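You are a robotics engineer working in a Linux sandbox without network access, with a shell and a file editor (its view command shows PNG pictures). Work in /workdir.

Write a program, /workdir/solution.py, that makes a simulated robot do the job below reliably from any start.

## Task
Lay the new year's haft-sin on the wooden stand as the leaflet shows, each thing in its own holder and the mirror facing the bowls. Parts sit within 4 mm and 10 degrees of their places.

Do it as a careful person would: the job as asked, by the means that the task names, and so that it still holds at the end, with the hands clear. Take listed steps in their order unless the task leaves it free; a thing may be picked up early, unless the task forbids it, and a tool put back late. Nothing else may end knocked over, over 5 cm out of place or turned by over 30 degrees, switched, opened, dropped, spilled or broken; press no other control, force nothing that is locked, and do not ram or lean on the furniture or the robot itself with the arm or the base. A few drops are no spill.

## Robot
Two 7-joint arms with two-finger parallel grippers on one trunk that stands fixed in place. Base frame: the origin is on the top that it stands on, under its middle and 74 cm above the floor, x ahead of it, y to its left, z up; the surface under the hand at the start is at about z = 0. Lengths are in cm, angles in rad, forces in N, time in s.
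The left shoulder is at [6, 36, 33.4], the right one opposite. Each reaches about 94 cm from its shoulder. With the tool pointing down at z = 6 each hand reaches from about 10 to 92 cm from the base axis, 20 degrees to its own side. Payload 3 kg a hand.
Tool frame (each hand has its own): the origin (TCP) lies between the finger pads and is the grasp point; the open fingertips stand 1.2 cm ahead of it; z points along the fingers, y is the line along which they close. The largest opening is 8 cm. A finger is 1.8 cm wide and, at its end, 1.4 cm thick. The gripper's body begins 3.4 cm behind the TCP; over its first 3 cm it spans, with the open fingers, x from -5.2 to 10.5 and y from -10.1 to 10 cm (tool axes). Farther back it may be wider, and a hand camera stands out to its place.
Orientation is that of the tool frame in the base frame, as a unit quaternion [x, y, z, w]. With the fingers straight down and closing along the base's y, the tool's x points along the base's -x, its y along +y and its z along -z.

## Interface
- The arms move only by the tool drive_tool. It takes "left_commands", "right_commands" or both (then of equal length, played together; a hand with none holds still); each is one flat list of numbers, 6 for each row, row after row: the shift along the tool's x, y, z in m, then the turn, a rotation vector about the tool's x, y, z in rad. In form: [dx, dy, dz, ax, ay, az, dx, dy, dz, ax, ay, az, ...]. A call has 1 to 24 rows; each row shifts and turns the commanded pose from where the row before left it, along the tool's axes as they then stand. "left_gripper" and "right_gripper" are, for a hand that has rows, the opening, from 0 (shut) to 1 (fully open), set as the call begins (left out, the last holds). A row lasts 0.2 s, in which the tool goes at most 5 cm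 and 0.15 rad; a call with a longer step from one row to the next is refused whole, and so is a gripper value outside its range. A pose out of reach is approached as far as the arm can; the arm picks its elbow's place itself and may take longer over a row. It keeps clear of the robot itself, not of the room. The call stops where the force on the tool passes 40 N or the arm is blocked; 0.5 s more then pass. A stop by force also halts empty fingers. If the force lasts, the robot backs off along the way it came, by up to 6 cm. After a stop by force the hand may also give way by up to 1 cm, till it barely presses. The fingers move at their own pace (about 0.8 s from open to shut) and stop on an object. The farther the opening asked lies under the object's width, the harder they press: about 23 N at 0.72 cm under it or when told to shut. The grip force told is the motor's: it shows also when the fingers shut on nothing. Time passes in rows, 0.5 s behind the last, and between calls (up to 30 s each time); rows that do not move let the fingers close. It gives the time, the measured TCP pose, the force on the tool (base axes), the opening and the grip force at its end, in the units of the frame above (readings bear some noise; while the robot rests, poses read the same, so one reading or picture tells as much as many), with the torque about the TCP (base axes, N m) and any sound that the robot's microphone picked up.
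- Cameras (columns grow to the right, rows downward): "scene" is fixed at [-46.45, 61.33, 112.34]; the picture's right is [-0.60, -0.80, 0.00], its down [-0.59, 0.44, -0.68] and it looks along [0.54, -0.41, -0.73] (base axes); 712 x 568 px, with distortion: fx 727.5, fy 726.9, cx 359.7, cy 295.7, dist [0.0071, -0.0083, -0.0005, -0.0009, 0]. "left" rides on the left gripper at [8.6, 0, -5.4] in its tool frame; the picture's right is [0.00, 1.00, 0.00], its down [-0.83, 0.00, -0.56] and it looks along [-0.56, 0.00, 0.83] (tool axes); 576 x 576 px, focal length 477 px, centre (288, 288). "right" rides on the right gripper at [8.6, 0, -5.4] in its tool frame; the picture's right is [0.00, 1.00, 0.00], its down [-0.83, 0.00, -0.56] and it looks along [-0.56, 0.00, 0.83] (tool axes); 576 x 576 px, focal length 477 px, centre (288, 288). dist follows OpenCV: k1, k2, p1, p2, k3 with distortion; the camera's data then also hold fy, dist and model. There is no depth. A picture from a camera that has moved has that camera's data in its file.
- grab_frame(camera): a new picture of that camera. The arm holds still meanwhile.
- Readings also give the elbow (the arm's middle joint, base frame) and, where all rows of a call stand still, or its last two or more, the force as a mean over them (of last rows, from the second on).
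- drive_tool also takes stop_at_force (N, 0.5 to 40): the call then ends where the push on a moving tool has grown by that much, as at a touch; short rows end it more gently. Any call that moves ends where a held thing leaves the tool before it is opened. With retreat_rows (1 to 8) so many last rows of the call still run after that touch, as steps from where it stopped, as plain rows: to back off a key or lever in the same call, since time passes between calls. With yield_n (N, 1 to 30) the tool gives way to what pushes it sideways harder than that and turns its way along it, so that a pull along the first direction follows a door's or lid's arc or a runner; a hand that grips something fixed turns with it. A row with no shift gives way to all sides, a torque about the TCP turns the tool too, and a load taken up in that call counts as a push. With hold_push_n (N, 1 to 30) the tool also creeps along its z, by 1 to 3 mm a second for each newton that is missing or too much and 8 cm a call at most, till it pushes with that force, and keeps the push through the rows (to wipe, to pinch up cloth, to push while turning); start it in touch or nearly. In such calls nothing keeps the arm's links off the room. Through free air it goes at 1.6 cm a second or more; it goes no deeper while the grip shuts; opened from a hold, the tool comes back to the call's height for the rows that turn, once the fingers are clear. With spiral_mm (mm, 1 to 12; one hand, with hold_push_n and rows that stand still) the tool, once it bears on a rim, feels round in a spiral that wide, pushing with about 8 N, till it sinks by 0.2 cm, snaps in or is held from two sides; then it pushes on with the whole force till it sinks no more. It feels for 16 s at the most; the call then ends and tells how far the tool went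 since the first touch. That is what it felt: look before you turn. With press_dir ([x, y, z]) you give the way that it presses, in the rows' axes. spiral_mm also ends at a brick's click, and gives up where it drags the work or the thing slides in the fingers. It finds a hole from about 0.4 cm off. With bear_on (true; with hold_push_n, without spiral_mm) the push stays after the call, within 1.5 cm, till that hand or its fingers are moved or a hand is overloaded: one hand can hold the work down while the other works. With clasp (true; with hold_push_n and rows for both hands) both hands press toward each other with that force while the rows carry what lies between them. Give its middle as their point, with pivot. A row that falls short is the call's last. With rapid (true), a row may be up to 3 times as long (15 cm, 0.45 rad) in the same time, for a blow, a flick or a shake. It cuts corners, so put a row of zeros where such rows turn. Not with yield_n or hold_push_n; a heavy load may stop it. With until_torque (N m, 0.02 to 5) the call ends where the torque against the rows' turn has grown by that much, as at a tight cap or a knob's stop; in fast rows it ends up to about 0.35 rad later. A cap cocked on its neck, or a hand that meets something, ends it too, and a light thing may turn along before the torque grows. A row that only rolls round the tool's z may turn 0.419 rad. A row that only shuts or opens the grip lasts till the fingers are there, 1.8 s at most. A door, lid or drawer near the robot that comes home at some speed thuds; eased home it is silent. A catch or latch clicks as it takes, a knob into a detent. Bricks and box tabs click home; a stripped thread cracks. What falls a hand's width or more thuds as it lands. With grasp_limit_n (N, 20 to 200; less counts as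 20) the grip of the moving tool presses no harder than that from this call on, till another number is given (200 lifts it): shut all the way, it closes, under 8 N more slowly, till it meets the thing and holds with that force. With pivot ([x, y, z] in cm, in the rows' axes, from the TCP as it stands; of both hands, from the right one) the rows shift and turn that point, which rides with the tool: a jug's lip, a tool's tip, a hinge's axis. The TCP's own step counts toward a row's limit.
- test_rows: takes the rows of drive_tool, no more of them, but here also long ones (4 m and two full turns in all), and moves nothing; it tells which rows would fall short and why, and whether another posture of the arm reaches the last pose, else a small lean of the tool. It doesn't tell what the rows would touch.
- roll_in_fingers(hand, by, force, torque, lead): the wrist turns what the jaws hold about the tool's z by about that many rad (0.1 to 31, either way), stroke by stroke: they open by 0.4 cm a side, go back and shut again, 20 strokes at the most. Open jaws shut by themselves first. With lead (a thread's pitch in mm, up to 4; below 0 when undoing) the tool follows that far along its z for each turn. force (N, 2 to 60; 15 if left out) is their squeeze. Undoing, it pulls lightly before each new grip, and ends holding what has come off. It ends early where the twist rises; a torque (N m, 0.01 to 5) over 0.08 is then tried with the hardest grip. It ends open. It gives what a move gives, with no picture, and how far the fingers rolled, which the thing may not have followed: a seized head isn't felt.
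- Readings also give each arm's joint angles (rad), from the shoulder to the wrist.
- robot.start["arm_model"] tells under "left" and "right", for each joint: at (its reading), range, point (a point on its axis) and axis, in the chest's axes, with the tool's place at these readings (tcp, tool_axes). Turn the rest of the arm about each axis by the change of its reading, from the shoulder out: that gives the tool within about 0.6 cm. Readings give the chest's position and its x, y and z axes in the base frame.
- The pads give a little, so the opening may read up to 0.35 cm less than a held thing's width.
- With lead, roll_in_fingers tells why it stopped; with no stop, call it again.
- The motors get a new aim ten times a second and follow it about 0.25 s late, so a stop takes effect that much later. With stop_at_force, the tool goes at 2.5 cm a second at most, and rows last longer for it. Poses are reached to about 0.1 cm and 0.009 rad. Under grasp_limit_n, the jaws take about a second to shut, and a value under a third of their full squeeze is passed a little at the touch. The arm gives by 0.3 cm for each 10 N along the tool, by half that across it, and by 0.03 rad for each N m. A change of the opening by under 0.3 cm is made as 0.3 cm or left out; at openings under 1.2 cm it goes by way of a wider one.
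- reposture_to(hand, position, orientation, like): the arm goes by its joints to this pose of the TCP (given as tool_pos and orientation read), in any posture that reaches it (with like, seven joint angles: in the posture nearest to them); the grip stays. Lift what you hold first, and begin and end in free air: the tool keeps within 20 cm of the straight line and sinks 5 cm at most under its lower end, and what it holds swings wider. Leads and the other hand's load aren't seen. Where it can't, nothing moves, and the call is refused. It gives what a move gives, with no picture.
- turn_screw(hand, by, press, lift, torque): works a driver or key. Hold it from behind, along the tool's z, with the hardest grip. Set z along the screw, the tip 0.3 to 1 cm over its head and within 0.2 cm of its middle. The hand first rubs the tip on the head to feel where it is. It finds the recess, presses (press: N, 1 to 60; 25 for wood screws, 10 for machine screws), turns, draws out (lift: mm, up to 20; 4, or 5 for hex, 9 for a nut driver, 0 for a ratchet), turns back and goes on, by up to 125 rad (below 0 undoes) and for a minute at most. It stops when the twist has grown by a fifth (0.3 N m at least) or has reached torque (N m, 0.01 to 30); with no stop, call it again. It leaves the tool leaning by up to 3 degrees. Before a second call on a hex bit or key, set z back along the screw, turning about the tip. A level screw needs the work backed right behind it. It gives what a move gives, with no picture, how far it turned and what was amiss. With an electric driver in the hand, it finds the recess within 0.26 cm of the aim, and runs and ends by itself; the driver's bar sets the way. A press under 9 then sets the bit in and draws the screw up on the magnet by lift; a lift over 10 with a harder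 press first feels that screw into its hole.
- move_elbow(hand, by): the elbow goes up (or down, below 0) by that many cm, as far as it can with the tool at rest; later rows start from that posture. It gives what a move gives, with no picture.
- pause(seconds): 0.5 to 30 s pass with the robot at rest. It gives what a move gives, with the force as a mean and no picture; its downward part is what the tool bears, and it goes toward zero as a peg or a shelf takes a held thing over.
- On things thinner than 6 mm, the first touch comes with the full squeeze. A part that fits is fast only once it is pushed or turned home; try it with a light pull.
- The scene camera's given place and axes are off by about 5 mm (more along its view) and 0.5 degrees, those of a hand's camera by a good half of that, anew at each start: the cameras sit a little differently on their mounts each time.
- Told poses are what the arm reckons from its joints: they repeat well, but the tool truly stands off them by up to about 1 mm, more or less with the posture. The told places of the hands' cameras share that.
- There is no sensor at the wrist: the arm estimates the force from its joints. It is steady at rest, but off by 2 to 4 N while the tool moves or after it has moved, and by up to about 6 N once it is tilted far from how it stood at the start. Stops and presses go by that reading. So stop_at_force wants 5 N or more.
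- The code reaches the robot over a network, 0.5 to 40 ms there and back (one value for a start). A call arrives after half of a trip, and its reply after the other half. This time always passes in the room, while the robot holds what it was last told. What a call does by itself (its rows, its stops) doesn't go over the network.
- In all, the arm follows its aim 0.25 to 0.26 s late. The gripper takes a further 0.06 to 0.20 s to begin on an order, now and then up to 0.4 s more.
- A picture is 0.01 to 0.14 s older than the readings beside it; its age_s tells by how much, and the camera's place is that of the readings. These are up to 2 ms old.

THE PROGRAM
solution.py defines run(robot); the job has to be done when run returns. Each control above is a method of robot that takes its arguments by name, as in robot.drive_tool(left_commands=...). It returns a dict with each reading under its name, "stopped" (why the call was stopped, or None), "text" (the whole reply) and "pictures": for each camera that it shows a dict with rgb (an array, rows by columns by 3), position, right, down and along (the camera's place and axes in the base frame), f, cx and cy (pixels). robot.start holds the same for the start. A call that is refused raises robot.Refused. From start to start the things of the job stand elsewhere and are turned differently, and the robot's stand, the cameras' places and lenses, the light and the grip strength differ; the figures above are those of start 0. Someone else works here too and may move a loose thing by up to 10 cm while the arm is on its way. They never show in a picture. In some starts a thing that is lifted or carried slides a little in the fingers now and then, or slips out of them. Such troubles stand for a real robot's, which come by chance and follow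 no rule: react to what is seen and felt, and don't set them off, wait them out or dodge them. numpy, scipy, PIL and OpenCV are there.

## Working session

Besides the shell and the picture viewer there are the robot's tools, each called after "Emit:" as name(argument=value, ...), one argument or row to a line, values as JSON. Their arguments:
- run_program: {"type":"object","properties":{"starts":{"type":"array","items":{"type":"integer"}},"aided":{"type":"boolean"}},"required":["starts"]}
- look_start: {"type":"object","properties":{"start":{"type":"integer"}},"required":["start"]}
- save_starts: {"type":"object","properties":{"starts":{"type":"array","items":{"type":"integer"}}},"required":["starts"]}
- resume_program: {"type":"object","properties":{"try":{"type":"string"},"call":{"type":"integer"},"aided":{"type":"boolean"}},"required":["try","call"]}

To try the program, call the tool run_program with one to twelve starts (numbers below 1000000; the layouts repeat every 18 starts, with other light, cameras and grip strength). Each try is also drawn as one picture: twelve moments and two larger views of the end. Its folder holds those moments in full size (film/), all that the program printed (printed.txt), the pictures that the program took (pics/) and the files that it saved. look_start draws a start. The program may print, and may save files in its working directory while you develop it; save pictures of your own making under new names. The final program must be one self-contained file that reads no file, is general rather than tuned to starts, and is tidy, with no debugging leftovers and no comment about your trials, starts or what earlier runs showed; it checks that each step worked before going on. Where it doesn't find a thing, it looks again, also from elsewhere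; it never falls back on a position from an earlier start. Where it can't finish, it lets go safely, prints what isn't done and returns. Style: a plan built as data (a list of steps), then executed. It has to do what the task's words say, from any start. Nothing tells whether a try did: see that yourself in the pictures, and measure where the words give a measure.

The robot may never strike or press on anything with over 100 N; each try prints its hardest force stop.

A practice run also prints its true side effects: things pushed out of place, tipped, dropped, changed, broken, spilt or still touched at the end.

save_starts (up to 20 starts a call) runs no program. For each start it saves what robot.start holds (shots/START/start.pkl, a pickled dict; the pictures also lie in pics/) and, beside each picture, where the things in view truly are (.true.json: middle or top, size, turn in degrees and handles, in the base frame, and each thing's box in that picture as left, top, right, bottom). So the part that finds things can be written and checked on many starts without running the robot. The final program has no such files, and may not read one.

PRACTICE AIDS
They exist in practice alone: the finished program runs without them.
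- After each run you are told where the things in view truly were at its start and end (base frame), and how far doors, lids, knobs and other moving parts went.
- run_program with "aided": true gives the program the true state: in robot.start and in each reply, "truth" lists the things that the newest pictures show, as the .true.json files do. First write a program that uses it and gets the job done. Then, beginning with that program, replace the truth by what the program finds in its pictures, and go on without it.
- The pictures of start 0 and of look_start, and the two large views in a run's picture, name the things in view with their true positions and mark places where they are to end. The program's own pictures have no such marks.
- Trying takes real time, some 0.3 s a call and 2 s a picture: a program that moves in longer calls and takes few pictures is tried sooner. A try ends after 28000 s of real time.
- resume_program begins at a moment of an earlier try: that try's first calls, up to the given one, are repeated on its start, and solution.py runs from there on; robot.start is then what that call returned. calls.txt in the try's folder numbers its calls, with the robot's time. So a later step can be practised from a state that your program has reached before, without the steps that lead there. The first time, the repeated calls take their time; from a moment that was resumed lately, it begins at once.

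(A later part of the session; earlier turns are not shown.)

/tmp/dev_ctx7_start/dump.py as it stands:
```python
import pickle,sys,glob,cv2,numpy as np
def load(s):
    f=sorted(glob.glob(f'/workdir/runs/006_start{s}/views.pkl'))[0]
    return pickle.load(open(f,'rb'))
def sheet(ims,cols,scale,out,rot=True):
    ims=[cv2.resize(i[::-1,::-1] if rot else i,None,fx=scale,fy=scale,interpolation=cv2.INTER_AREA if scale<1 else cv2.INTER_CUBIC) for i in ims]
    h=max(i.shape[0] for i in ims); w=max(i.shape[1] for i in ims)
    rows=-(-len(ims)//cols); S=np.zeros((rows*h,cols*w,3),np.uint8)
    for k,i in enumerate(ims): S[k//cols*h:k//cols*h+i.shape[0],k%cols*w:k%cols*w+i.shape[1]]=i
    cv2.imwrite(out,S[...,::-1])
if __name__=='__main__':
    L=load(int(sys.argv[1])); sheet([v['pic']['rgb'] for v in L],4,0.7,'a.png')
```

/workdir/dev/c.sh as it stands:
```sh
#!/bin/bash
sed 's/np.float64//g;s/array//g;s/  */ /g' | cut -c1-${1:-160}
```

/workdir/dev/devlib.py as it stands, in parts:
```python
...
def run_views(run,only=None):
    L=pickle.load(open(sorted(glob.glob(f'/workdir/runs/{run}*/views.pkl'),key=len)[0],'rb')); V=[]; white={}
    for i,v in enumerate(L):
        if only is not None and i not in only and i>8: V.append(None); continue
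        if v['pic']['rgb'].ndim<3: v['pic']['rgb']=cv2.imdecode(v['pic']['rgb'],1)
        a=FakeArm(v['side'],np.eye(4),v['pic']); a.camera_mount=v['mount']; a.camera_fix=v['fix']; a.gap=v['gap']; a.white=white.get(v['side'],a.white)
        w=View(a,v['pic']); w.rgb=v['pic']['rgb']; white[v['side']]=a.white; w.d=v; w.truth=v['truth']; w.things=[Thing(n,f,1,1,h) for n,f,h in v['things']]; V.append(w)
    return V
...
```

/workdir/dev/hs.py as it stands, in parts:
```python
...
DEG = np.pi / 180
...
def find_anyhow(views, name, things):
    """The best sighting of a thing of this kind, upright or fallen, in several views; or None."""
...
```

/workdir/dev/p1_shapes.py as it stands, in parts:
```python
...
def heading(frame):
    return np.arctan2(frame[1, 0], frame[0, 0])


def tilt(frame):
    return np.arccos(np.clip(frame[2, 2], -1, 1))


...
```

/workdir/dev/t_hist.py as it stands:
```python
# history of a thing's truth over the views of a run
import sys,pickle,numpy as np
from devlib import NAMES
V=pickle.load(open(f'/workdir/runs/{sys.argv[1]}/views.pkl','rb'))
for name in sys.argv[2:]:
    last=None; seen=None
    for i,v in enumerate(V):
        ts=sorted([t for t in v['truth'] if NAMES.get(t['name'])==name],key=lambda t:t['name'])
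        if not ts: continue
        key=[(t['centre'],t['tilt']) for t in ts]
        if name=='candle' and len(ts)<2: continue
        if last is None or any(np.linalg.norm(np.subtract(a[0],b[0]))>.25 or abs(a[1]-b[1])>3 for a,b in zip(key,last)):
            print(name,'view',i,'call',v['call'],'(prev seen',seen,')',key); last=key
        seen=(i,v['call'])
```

```bash
cd /workdir/dev; export OMP_NUM_THREADS=1 OPENBLAS_NUM_THREADS=1; python3 t_hist.py 039_start121 wheatgrass candle | cut -c1-150; grep -n "FOUND\|TROUBLE\|route\|NOT SEATED" ../runs/039_start121/trace.txt | head -34 | ./c.sh 150
```

```text
wheatgrass view 0 call 10 (prev seen None ) [([53.9, 24.9, 4.4], 0)]
wheatgrass view 50 call 238 (prev seen (49, 224) ) [([66.4, 12.9, 2.8], 93)]
wheatgrass view 80 call 385 (prev seen (79, 368) ) [([69.5, 9.3, 2.8], 93)]
wheatgrass view 94 call 458 (prev seen (93, 446) ) [([70.1, 9.9, 2.8], 93)]
candle view 0 call 10 (prev seen None ) [([36.9, 48.7, 6.3], 0), ([43.8, 37.8, 6.3], 0)]
candle view 34 call 169 (prev seen (33, 153) ) [([36.8, 48.7, 6.3], 0), ([55.5, 32.1, 0.9], 90)]
candle view 50 call 238 (prev seen (49, 224) ) [([36.8, 48.7, 6.3], 0), ([61.7, 33.1, 0.9], 90)]
candle view 74 call 334 (prev seen (73, 326) ) [([36.8, 48.7, 6.3], 0), ([40.7, 21.6, 12.4], 2)]
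candle view 75 call 342 (prev seen (74, 334) ) [([36.8, 48.7, 6.3], 0), ([40.8, 21.5, 7.3], 0)]
candle view 78 call 360 (prev seen (77, 352) ) [([40.8, -1.4, 12.3], 0), ([40.8, 21.5, 7.3], 0)]
candle view 79 call 368 (prev seen (78, 360) ) [([40.8, -1.5, 7.3], 0), ([40.8, 21.5, 7.3], 0)]
4: route mirror ('left', ([ 42.72, 44.83, 27.8 , -57.82, 0. ]), ([ 41.08, 10.02, 27.8 , -89.99, 0. ]), (5.2), 14.2, 0.0) cpu 13
14: touch miss [-0.02 0. 1.86] gap 0.8 NOT SEATED
27: touch miss [0.01 0.06 1.83] gap 0.8 NOT SEATED
40: touch miss [0.06 0.01 1.85] gap 0.8 NOT SEATED
57: route candle ('left', ([ 43.63, 37.65, 14. , -104. , 0. ]), ([ 40.68, 21.52, 14. , -132. , 0. ]), (3.4), 8.0, 0.0) cpu 32
60: TROUBLE OWN DROP candle [43.77 37.64 27.18]
61: TROUBLE the candle has slipped in the fingers or out of them t 236.6 call 163 0.0 8.0
66: FOUND [55.43 32.02 0.92] tilt 90 az -106 q0.92 a0.64 err [-0.07 -0.08 0.33] truetilt 90 v 46
72: TROUBLE PUSHED candle [6.36 6.36 0. ] [([57.82, 35.52, 7.61]), ([ 9.68, -88.56, 38.53])]
73: TROUBLE own push t 372.2 call 231
78: FOUND [66.27 12.97 2.83] tilt 90 az 37 q1.00 a0.57 err [-0.13 0.07 0.83] truetilt 93 v 63
80: FOUND [61.68 33.2 0.85] tilt 89 az -97 q1.00 a0.72 err [-0.02 0.1 0.03] truetilt 90 v 68
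86: route candle ('left', ([61.45, 31.29, 13.64, 83.2 , 4. ]), ([ 41.03, 22.13, 13.64, 60. , -84.55]), (13.2), 7.5, (0.7)) cpu 92
94: route candle ('left', ([36.56, 48.88, 17.19, 60. , 0. ]), ([ 40.68, -1.48, 17.19, -40. , 0. ]), (5.4), 8.0, 0.0) cpu 94
102: TROUBLE PUSHED wheatgrass [ 4.83 -1.29 0. ] [([63.49, 14.53, 8.54]), ([ 9.7 , -88.56, 38.52])]
103: TROUBLE own push t 638.5 call 378
108: FOUND [69.5 9.3 2.76] tilt 90 az 40 q1.00 a0.63 err [ 0. -0. 0.87] truetilt 93 v 90
119: TROUBLE PUSHED wheatgrass [2.6 1.5 0. ] [([63.64, 11.52, 8.26]), ([ 9.79, -88.51, 38.54])]
120: TROUBLE no arm can take the wheatgrass to its place from where it was t 809.5 call 453
125: FOUND [70.07 9.88 2.43] tilt 93 az 40 q1.00 a0.70 err [-0.03 -0.02 0.27] truetilt 93 v 103
138: TROUBLE PUSHED wheatgrass [0. 0. 0.] [([52.98, 18.13, 33.36]), ([ 9.79, -88.51, 38.55])]
139: TROUBLE no arm can take the wheatgrass to its place from where it was t 918.9 call 517
144: FOUND [70.27 9.84 2.21] tilt 93 az 40 q1.00 a0.81 err [ 0.17 -0.06 0.05] truetilt 93 v 119
155: TROUBLE PUSHED wheatgrass [0. 0. 0.] [([53.38, 6.72, 36.06]), ([ 9.75, -88.58, 38.59])]
156: TROUBLE no arm can take the wheatgrass to its place from where it was t 1059.8 call 575
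161: FOUND [70.78 9.84 2.07] tilt 76 az 48 q1.00 a0.56 err [ 0.68 -0.06 -0.47] truetilt 93 v 132
174: TROUBLE PUSHED wheatgrass [0. 0. 0.] [([ 9.77, 88.55, 38.51]), ([52.96, 1.83, 33.38])]
175: TROUBLE no arm can take the wheatgrass to its place from where it was t 1224.9 call 647
180: FOUND [70.18 10.37 2.98] tilt 76 az 52 q0.87 a0.43 err [0.08 0.47 0.43] truetilt 93 v 148
191: TROUBLE PUSHED wheatgrass [0. 0. 0.] [([53.38, 6.67, 36.08]), ([ 9.74, -88.55, 38.54])]
192: TROUBLE no arm can take the wheatgrass to its place from where it was t 1374.1 call 709
197: FOUND [70.43 9.76 2.34] tilt 85 az 43 q1.00 a0.65 err [ 0.33 -0.14 0.05] truetilt 93 v 161
208: TROUBLE PUSHED wheatgrass [0. 0. 0.] [([53.38, 6.77, 36.08]), ([ 9.69, -88.54, 38.49])]
209: TROUBLE no arm can take the wheatgrass to its place from where it was t 1518.8 call 769
```

```bash
cd /workdir/dev; sed -n '2,56p' ../runs/039_start121/trace.txt | ./c.sh 170; echo; sed -n '2,26p' ../runs/039_start132/trace.txt | ./c.sh 170
```

```text
survey t 102.6 views 18 [('candle', (0.69)), ('candle', (0.59))] missing [] [33.08 10.02 0. 0. 0. 0.01] [-0.25 0.11 -0.96 -0.07 0.12 -0.18] [-0.66 0.17 0.67 0.29 -0.06 -0
LAY mirror slot t 102.6 call 69
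 route mirror ('left', ([ 42.72, 44.83, 27.8 , -57.82, 0. ]), ([ 41.08, 10.02, 27.8 , -89.99, 0. ]), (5.2), 14.2, 0.0) cpu 13
 v[19] pick mirror q0.90 a0.83 change [ 0.02 0.07 0. 0. -0.26 0.21] tilt 0.1 err [-0.15 -0.04 -0. ] truetilt 0
 held [-0.05 -0. 14.22] gap 0.8
 NO TRAVEL right [-1.37 0. -0.13 1.9 0. 1.4 -0.75] [ 0.77 -0.38 0.63 2.76 -0.52 0.52 1.56]
 watch True [(31, 28)]
 v[21, 20] sight_in_hand mirror q1.00 a0.86 change [ 0.03 0.01 -0.05 0.4 0.31 0.82] tilt 1.0 err [-0.11 0.02 0. ] truetilt 0
 v[21, 20] sight_in_hand mirror q1.00 a0.88 change [ 0.03 0.02 -0.07 0.42 0.37 0.97] tilt 1.0 err [-0.1 0.03 -0.01] truetilt 0
 v[21, 20] sight_in_hand mirror q1.00 a0.87 change [0.04 0.01 1.13 0.43 0.38 1.03] tilt 1.0 err [-0.1 0.03 -0.02] truetilt 0
 v[21, 20] sight_in_hand mirror q0.77 a0.54 change [ 0.05 -0.05 0.3 0.5 0.35 0.4 ] tilt 1.0 err [-0.14 0.03 -2.04] truetilt 0
 v[21, 20] sight_in_hand mirror q0.72 a0.51 change [ 0.02 0.06 -0.19 -0.21 -0.01 0.14] tilt 0.8 err [-0.14 0. -3.74] truetilt 0
 touch miss [-0.02 0. 1.86] gap 0.8 NOT SEATED
 NO TRAVEL right [ 0.89 -0.54 0.53 2.72 -0.33 0.68 1.36] [ 0.64 0.2 -0. 1.64 0. 1.31 -1.98]
 NO TRAVEL right [ 0.89 -0.54 0.53 2.72 -0.33 0.68 1.36] [ 1.39 -0.24 -0.81 2.89 -1. -0.08 0.52]
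 NO TRAVEL right [ 0.89 -0.54 0.53 2.72 -0.33 0.68 1.36] [ 0.91 -0.21 0.18 2.82 1.35 0.01 -1.3 ]
 NO TRAVEL right [ 0.89 -0.54 0.53 2.72 -0.33 0.68 1.36] [ 0.48 0.14 -0. 1.8 0.17 1.26 -1.93]
 NO TRAVEL right [ 0.89 -0.54 0.53 2.72 -0.33 0.68 1.36] [ 0.52 0.17 -0.03 2.23 0.7 0.89 -2.09]
 NO TRAVEL right [ 0.89 -0.54 0.53 2.72 -0.33 0.68 1.36] [ 0.45 0.04 0.01 2.18 0.42 0.99 -1.89]
 watch True [(16, 28), (46, 47)]
 v[24, 22, 23] sight_in_hand mirror q1.00 a0.85 change [ 0.02 -0.02 -0.05 0.43 0.37 0.53] tilt 0.6 err [-0.11 0.06 0.01] truetilt 1
 v[24, 22, 23] sight_in_hand mirror q1.00 a0.85 change [ 0.02 -0.02 -0.05 0.44 0.37 0.5 ] tilt 0.6 err [-0.11 0.06 0.01] truetilt 1
 v[24, 22, 23] sight_in_hand mirror q1.00 a0.83 change [ 0.03 -0.03 1.14 0.45 0.41 0.55] tilt 0.6 err [-0.11 0.06 -0. ] truetilt 1
 v[24, 22, 23] sight_in_hand mirror q0.70 a0.49 change [ 0.05 -0.07 0.4 0.26 0.15 -0.05] tilt 0.8 err [-0.17 0.01 -1.94] truetilt 1
 v[24, 22, 23] sight_in_hand mirror q0.67 a0.47 change [ 0.1 0.03 -0.19 0.06 0.48 0.27] tilt 0.6 err [-0.1 0.02 -3.73] truetilt 1
 touch miss [0.01 0.06 1.83] gap 0.8 NOT SEATED
 NO TRAVEL right [ 0.88 -0.53 0.54 2.72 -0.33 0.68 1.36] [ 1.39 -0.24 -0.81 2.88 -1. -0.08 0.52]
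 NO TRAVEL right [ 0.88 -0.53 0.54 2.72 -0.33 0.68 1.36] [ 0.91 -0.21 0.18 2.82 1.35 0.01 -1.3 ]
 NO TRAVEL right [ 0.88 -0.53 0.54 2.72 -0.33 0.68 1.36] [ 0.64 0.2 -0. 1.63 0. 1.31 -1.98]
 NO TRAVEL right [ 0.88 -0.53 0.54 2.72 -0.33 0.68 1.36] [ 0.48 0.14 -0. 1.8 0.18 1.26 -1.93]
 NO TRAVEL right [ 0.88 -0.53 0.54 2.72 -0.33 0.68 1.36] [ 0.45 0.04 0.01 2.18 0.42 0.99 -1.89]
 NO TRAVEL right [ 0.88 -0.53 0.54 2.72 -0.33 0.68 1.36] [ 0.52 0.18 -0.03 2.23 0.71 0.89 -2.09]
 watch True [(16, 28), (46, 47)]
 v[27, 25, 26] sight_in_hand mirror q1.00 a0.84 change [ 0.03 -0.02 -0.04 0.38 0.37 0.5 ] tilt 0.6 err [-0.06 0.03 -0.01] truetilt 1
 v[27, 25, 26] sight_in_hand mirror q1.00 a0.82 change [ 0.02 -0.02 -0.05 0.4 0.38 0.53] tilt 0.6 err [-0.06 0.03 -0.02] truetilt 1
 v[27, 25, 26] sight_in_hand mirror q1.00 a0.82 change [ 0.03 -0.03 1.14 0.42 0.37 0.54] tilt 0.6 err [-0.06 0.04 -0.03] truetilt 1
 v[27, 25, 26] sight_in_hand mirror q0.79 a0.55 change [-0.17 0.04 0.59 -1.26 -1.6 -0.56] tilt 2.7 err [-0.23 -0.04 -1.77] truetilt 1
 v[27, 25, 26] sight_in_hand mirror q0.67 a0.47 change [ 0.07 0. -0.2 0.16 0.6 0.42] tilt 0.8 err [-0.06 0.05 -3.77] truetilt 1
 touch miss [0.06 0.01 1.85] gap 0.8 NOT SEATED
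 NO TRAVEL right [ 0.88 -0.53 0.54 2.72 -0.33 0.68 1.36] [ 1.4 -0.23 -0.81 2.88 -0.99 -0.08 0.51]
 NO TRAVEL right [ 0.88 -0.53 0.54 2.72 -0.33 0.68 1.36] [ 0.91 -0.2 0.18 2.81 1.36 0.01 -1.31]
 NO TRAVEL right [ 0.88 -0.53 0.54 2.72 -0.33 0.68 1.36] [ 0.64 0.2 -0. 1.63 0. 1.31 -1.97]
 NO TRAVEL right [ 0.88 -0.53 0.54 2.72 -0.33 0.68 1.36] [ 0.45 0.04 0.01 2.18 0.42 0.99 -1.88]
 NO TRAVEL right [ 0.88 -0.53 0.54 2.72 -0.33 0.68 1.36] [ 0.48 0.14 -0. 1.79 0.17 1.26 -1.93]
 NO TRAVEL right [ 0.88 -0.53 0.54 2.72 -0.33 0.68 1.36] [ 0.53 0.18 -0.03 2.22 0.71 0.89 -2.09]
 watch True [(16, 28), (46, 47)]
 v[30, 28, 29] sight_in_hand mirror q1.00 a0.87 change [ 0.03 -0.02 -0.05 0.39 0.43 0.49] tilt 0.4 err [-0.09 0.05 -0.02] truetilt 0
 v[30, 28, 29] sight_in_hand mirror q1.00 a0.87 change [ 0.04 -0.02 -0.06 0.43 0.5 0.53] tilt 0.5 err [-0.08 0.06 -0.03] truetilt 0
 v[30, 28, 29] sight_in_hand mirror q1.00 a0.86 change [ 0.05 -0.03 1.14 0.44 0.5 0.53] tilt 0.5 err [-0.08 0.06 -0.03] truetilt 0
 v[30, 28, 29] sight_in_hand mirror q0.76 a0.53 change [-0.02 0.09 0.23 -0.87 -0.22 0.41] tilt 1.5 err [-0.15 0.03 -2.13] truetilt 0
 v[30, 28, 29] sight_in_hand mirror q0.71 a0.50 change [ 0.05 0.02 -0.19 -0.33 0.29 -0.04] tilt 0.9 err [-0.14 0.04 -3.75] truetilt 0
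 touch miss [ 0.1 -0.07 0.05] gap 0.8 seated
 v[31] sits mirror q0.88 a0.78 change [ 0.01 -0.02 0. -0.12 -0.21 -0. ] tilt 0.2 err [-0.11 0.01 0. ] truetilt 0
 sits True mirror off [ 0.01 -0.02 0. ] tilt 0.2 q0.88
LAY candle left socket t 211.6 call 143

survey t 106.2 views 18 [('garlic', (0.69))] missing [] [33.39 9.94 0. 0. 0. -0.26] [ 0.12 -0.03 0.23 0.2 -0.24 0.2 ] [ 0.1 -0.2 -0.06 -0.14 0.13 -0.06]
LAY mirror slot t 106.2 call 69
 route mirror ('left', ([ 41.05, 41.87, 26.3 , -80.02, 0. ]), ([ 41.39, 9.9 , 26.3 , -90.26, 0. ]), (5.4), 14.2, 0.0) cpu 13
 v[19] pick mirror q0.90 a0.82 change [ 0.16 -0.11 0. -0. -0.43 0.91] tilt 0.3 err [ 0.14 0.12 -0. ] truetilt 0
 held [-0.02 0. 14.2 ] gap 0.82
 NO TRAVEL right [-1.33 -0. -0.17 1.9 0. 1.4 -0.75] [ 0.77 -0.39 0.62 2.77 -0.51 0.51 1.55]
 watch True [(30, 28)]
 v[21, 20] sight_in_hand mirror q1.00 a0.91 change [ 0.12 -0.02 0.09 0.23 0.25 -0.08] tilt 0.0 err [ 0.04 -0.01 0.16] truetilt 0
 v[21, 20] sight_in_hand mirror q1.00 a0.89 change [ 0.13 -0.02 0.09 0.24 0.3 -0.1 ] tilt 0.0 err [ 0.04 -0.01 0.16] truetilt 0
 v[21, 20] sight_in_hand mirror q1.00 a0.89 change [ 0.14 -0.03 1.29 0.23 0.29 -0.11] tilt 0.0 err [ 0.04 -0.02 0.16] truetilt 0
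 v[21, 20] sight_in_hand mirror q0.80 a0.56 change [-0.1 0.04 0.25 -0.24 -1.55 -0.12] tilt 1.9 err [ 0.04 -0.04 -2.06] truetilt 0
 v[21, 20] sight_in_hand mirror q0.60 a0.42 change [ 0.26 -0.1 -0.24 -0.18 0.63 -0.62] tilt 0.0 err [-0.09 -0.07 -3.77] truetilt 0
 touch miss [ 0.03 -0.04 -0.03] gap 0.82 seated
 v[22] sits mirror q0.76 a0.71 change [ 0.38 -0.07 0. 0.54 2.91 -0. ] tilt 3.0 err [ 0.17 -0.17 0.01] truetilt 3
 sits False mirror off [ 0.38 -0.07 -0. ] tilt 3.0 q0.76
 v[23, 24, 25] sits mirror q0.95 a0.67 change [ 0.34 -0. -0.01 0.36 3.45 -0. ] tilt 3.5 err [ 0.13 -0.1 0.01] truetilt 3
 sits False mirror off [ 0.34 -0. -0.01] tilt 3.5 q0.95
LAY mirror slot t 178.2 call 114
 SEARCH ('mirror',) [41.39 9.9 2. ]
 TROUBLE DEADEND the mirror was not found
VERDICT BAD [33.2, 10.0, 2.1] mirror [0.4 0. 0. ] tilt 3 candleL [-1.5 13.3 -1. ] tilt 0 candleR unseen wheatgrass [-2.2 49.5 -1.8] tilt 0 apple [18.9 25.9 -1.8] tilt 0 g
END t 545.6 cpu 35 views 80 MB 249
```

```bash
cd /workdir/dev; export OMP_NUM_THREADS=1 OPENBLAS_NUM_THREADS=1; grep -n "route apple\|pick apple\|stopped\|held\|FOUND" ../runs/039_start123/trace.txt | sed -n '13,40p' | ./c.sh 170; python3 t_hist.py 039_start123 apple mirror| cut -c1-130 | head -24; grep -c "sits False mirror" ../runs/0[23]*/trace.txt | grep -v ":0"
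```

```text
94: v[89] pick apple q1.00 a0.74 change [-0.02 0.01 0. 0. 0. 0. ] tilt 0.0 err [ 0.03 -0.07 0. ] truetilt 0
95: held [-0.01 0.02 2.82] gap 5.38
102: FOUND [54.44 13.98 2.58] tilt 68 az -154 q1.00 a0.91 err [ 0.04 -0.02 1.61] truetilt 68 v 102
120: FOUND [58.6 7.58 2.56] tilt 68 az -143 q1.00 a0.83 err [ 0.1 -0.02 1.59] truetilt 68 v 116
135: route apple ('left', ([ 58.36, 7.4 , 18.29, -143.49, -36. ]), ([ 34.5 , -18.57, 18.29, -256. , 10.8 ]), (14.2), 2.9, (0.0)) cpu 184
136: v[121] pick apple q1.00 a0.70 change [-0.02 0.04 -0. 0. -1.05 0.3 ] tilt 67.0 err [ 0.09 -0.04 1.59] truetilt 68
137: held [1.48 0. 2.42] gap 5.47
140: FOUND [ 34.4 -18.28 4.41] tilt 28 az 111 q1.00 a0.83 err [ 0. -0.08 1.32] truetilt 34 v 126
141: route apple ('left', ([ 34.35, -18.14, 14.71, 266.81, 4. ]), ([ 34.39, -18.64, 14.71, 212. , -21.55]), (11.8), 2.9, (0.3)) cpu 204
142: v[128] pick apple q1.00 a0.86 change [-0.04 -0.03 0. -0. 0.02 1.59] tilt 27.6 err [ 0.11 -0.12 1.32] truetilt 34
143: stopped drive_tool stopped in row 2 (left hand): the force on the tool changed by as much as w
144: held [-0.99 0.54 4.32] gap 6.48
160: route apple ('left', ([ 34.26, -18.08, 14.75, 266.29, 4. ]), ([ 34.28, -18.7 , 14.75, 212. , -21.45]), (11.3), 2.9, (0.6)) cpu 221
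161: v[141] pick apple q1.00 a0.79 change [-0.06 -0.02 0. 0. 0.09 2.56] tilt 27.4 err [ 0.1 -0.13 1.32] truetilt 34
162: stopped drive_tool stopped in row 2 (left hand): the force on the tool changed by as much as w
163: held [-1.09 0.55 4.19] gap 6.48
179: route apple ('left', ([ 34.27, -18.1 , 14.74, 266.46, 4. ]), ([ 34.36, -18.66, 14.74, 212. , -21.26]), (11.6), 2.9, (0.4)) cpu 238
180: v[156] pick apple q1.00 a0.79 change [-0.06 -0.01 -0. 0. 0.1 1.28] tilt 27.4 err [ 0.1 -0.13 1.32] truetilt 34
181: stopped drive_tool stopped in row 2 (left hand): the force on the tool changed by as much as w
182: held [-1.05 0.52 4.26] gap 6.48
198: route apple ('left', ([ 34.23, -18.1 , 14.46, 265.88, 4. ]), ([ 34.32, -18.68, 14.46, 212. , -21.36]), (11.4), 2.9, (0.5)) cpu 252
199: v[169] pick apple q1.00 a0.82 change [-0.04 0.04 -0. 0. -0.16 0.15] tilt 27.2 err [ 0.09 -0.15 1.33] truetilt 34
200: stopped drive_tool stopped in row 2 (left hand): the force on the tool changed by as much as w
201: held [-1.07 0.52 4.24] gap 6.48
217: route apple ('left', ([ 34.26, -18.1 , 14.71, 265.32, 4. ]), ([ 34.39, -18.64, 14.71, 212. , -21.17]), (11.8), 2.9, (0.3)) cpu 268
218: v[184] pick apple q1.00 a0.78 change [-0.04 0.04 0. -0. -0.37 -1.24] tilt 27.0 err [ 0.07 -0.14 1.33] truetilt 34
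219: stopped drive_tool stopped in row 2 (left hand): the force on the tool changed by as much as w
220: held [-1.12 0.47 4.25] gap 6.48
apple view 0 call 11 (prev seen None ) [([56.4, 14.5, 2.6], 0)]
apple view 90 call 525 (prev seen (89, 504) ) [([54.4, 14.0, 2.6], 68)]
apple view 106 call 608 (prev seen (105, 590) ) [([58.5, 7.6, 2.6], 68)]
apple view 122 call 698 (prev seen (121, 677) ) [([34.4, -18.2, 4.5], 34)]
mirror view 0 call 11 (prev seen None ) [([43.2, 20.7, 9.1], 0)]
mirror view 18 call 91 (prev seen (17, 80) ) [([41.1, -10.0, 14.4], 0)]
mirror view 20 call 106 (prev seen (19, 93) ) [([41.2, -10.0, 10.1], 0)]
mirror view 200 call 1161 (prev seen (199, 1140) ) [([40.6, -10.0, 10.1], 4)]
mirror view 221 call 1245 (prev seen (220, 1234) ) [([41.2, -10.1, 14.4], 0)]
mirror view 223 call 1260 (prev seen (222, 1247) ) [([41.1, -10.0, 10.1], 0)]
mirror view 237 call 1336 (prev seen (236, 1332) ) [([40.8, -9.9, 10.1], 2)]
mirror view 238 call 1357 (prev seen (237, 1336) ) [([40.5, -9.9, 10.1], 4)]
mirror view 291 call 1588 (prev seen (290, 1578) ) [([41.2, -10.2, 15.3], 0)]
mirror view 293 call 1599 (prev seen (292, 1590) ) [([40.8, -9.9, 15.3], 0)]
mirror view 314 call 1726 (prev seen (313, 1705) ) [([49.4, -8.9, 2.3], 103)]
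../runs/024_start0/trace.txt:2
../runs/024_start11/trace.txt:2
../runs/025_start8/trace.txt:11
../runs/039_start123/trace.txt:5
../runs/039_start132/trace.txt:2
```

```bash
cd /workdir/dev; export OMP_NUM_THREADS=1 OPENBLAS_NUM_THREADS=1; cat t_mir2.py; cat t_plan.py | head -40; cat ed.py; grep -n "FOUND" ../runs/039_start123/trace.txt | tail -7 | ./c.sh 130; cp -r /workdir/dev/p?_*.py /tmp/; mkdir -p bak14; cp p?_*.py hs.py bak14/
```

```text
from devlib import *
V=run_views('039_start132',only=range(22,32)); things=V[27].things
for ids in ([26,27],[28,29],[23,24,25]):
    vs=[V[i] for i in ids]
    print([(s.place.round(1).tolist(),round(heading(s.frame)/DEG),round(s.quality,2)) for s in find(vs,['mirror'],things,0)]); s=find_anyhow(vs,'mirror',things); print(s and (s.place,s.middle,tilt(s.frame)/DEG,heading(s.frame)/DEG,s.quality))
from devlib import *
LAY=pickle.load(open('lay.pkl','rb'))
class R: pass
def setup(s):
    r=R(); r.start=pickle.load(open(f'/workdir/shots/{s}/start.pkl','rb')); rd=dict(r.start)
    arms=[Arm(r,rd,x) for x in('left','right')]; things=[Thing(NAMES[t['name']],true_frame(t)) for t in LAY[s]]
    if not any(t.name=='stand' for t in things): things.append(Thing('stand',pose((33.2,0,0))))
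    if not any(t.name=='leaflet' for t in things): things.append(Thing('leaflet',pose((55.5,[t for t in things if t.name=='stand'][0].place[1]-32,0))))
    return arms,things
if __name__=='__main__':
  for s in map(int,sys.argv[1:]):
    arms,things=setup(s); stand=[t for t in things if t.name=='stand'][0]; out=[]; t0=time.process_time()
    for step in PLAN:
        c=[t for t in things if t.name==step['thing'] and not t.holder]
        if not c: continue
        h=HOLDERS[step['holder']]; goal=stand.frame@pose((h.x,h.y,STAND_TOP)); th=min(c,key=lambda t:np.linalg.norm(t.place-goal[:3,3]))
        rs=plan_routes(arms,th,goal,things)
        if rs: r=rs[0]; out.append(f'{th.name[:3]} {r.arm.side[0]}{r.carry[0,4]/DEG:.0f} h{r.carry[0,2]:.0f} c{r.cost:.0f}')
        else: out.append(f'**{th.name} {th.place[:2]}')
        th.frame=goal; th.holder=step['holder']
    print(s,'%.0fs'%(time.process_time()-t0),' | '.join(out),flush=True)
def sub(f,*pairs):
    s=open(f).read()
    for a,b in zip(pairs[::2],pairs[1::2]):
        assert s.count(a)==1,(f,a,s.count(a))
        s=s.replace(a,b)
    open(f,'w').write(s)
102: FOUND [54.44 13.98 2.58] tilt 68 az -154 q1.00 a0.91 err [ 0.04 -0.02 1.61] truetilt 68 v 102
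120: FOUND [58.6 7.58 2.56] tilt 68 az -143 q1.00 a0.83 err [ 0.1 -0.02 1.59] truetilt 68 v 116
140: FOUND [ 34.4 -18.28 4.41] tilt 28 az 111 q1.00 a0.83 err [ 0. -0.08 1.32] truetilt 34 v 126
256: FOUND [ 40.55 -10.01 10.09] tilt 3 az 178 q0.78 a0.66 err [-0.05 -0.01 0. ] truetilt 4 v 215
309: FOUND [41.04 -9.77 9.99] tilt 9 az -166 q0.67 a0.47 err [0.54 0.13 0. ] truetilt 4 v 258
318: FOUND [40.72 -9.96 10.1 ] tilt 0 az 0 q0.75 a0.56 err [ 0.22 -0.06 0. ] truetilt 4 v 273
333: FOUND [39.89 -9.99 9.18] tilt 4 az -179 q0.67 a0.55 err [-0.61 -0.09 -0.9 ] truetilt 4 v 288
```

```bash
cd /workdir/dev; export OMP_NUM_THREADS=1 OPENBLAS_NUM_THREADS=1; (python3 t_plan.py 0 1 2 3 4 5 6 7 8 > /tmp/plan_a0.txt &  python3 t_plan.py 9 10 11 12 13 14 15 16 17 > /tmp/plan_b0.txt; wait); cat > t_mir3.py <<'EOF'
from devlib import *
for ids in ([213,214,215],[256,257,258],[271,272,273],[286,287,288]):
    V=run_views('039_start123',only=ids); vs=[V[i] for i in ids]; things=[t for t in vs[0].things if t.name!='mirror']
    s=find_anyhow(vs,'mirror',things); print(s and (s.place,s.middle,round(tilt(s.frame)/DEG,1),round(heading(s.frame)/DEG),round(s.quality,2),round(s.agreed,2)))
EOF
python3 t_mir3.py | ./c.sh; grep -c '\*\*' /tmp/plan_?0.txt; grep -o '^[0-9]* [0-9]*s\|\*\*[a-z ]*' /tmp/plan_?0.txt | cut -d: -f2 | tr '\n' ' '
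```

```text
(([ 41.33, -10.02, 1.8 ]), ([ 40.64, -10.02, 10.07]), (4.8), 0, np.float32(0.91), (0.78))
(([ 40.94, -10.04, 1.8 ]), ([ 40.38, -10. , 10.08]), (3.9), 0, (0.92), (0.64))
(([40.89, -9.93, 1.8 ]), ([40.41, -9.95, 10.09]), (3.3), -1, (0.7), (0.67))
(([41.2 , -9.95, 1.8 ]), ([40.5 , -9.96, 10.07]), (4.8), 0, np.float32(0.9), (0.76))
/tmp/plan_a0.txt:2
/tmp/plan_b0.txt:1
0 23s **coins  1 27s 2 22s 3 26s 4 20s 5 20s 6 23s 7 21s 8 28s **apple  9 23s 10 22s 11 26s **apple  **coins  12 14s 13 17s 14 12s 15 19s 16 17s 17 17s 
```

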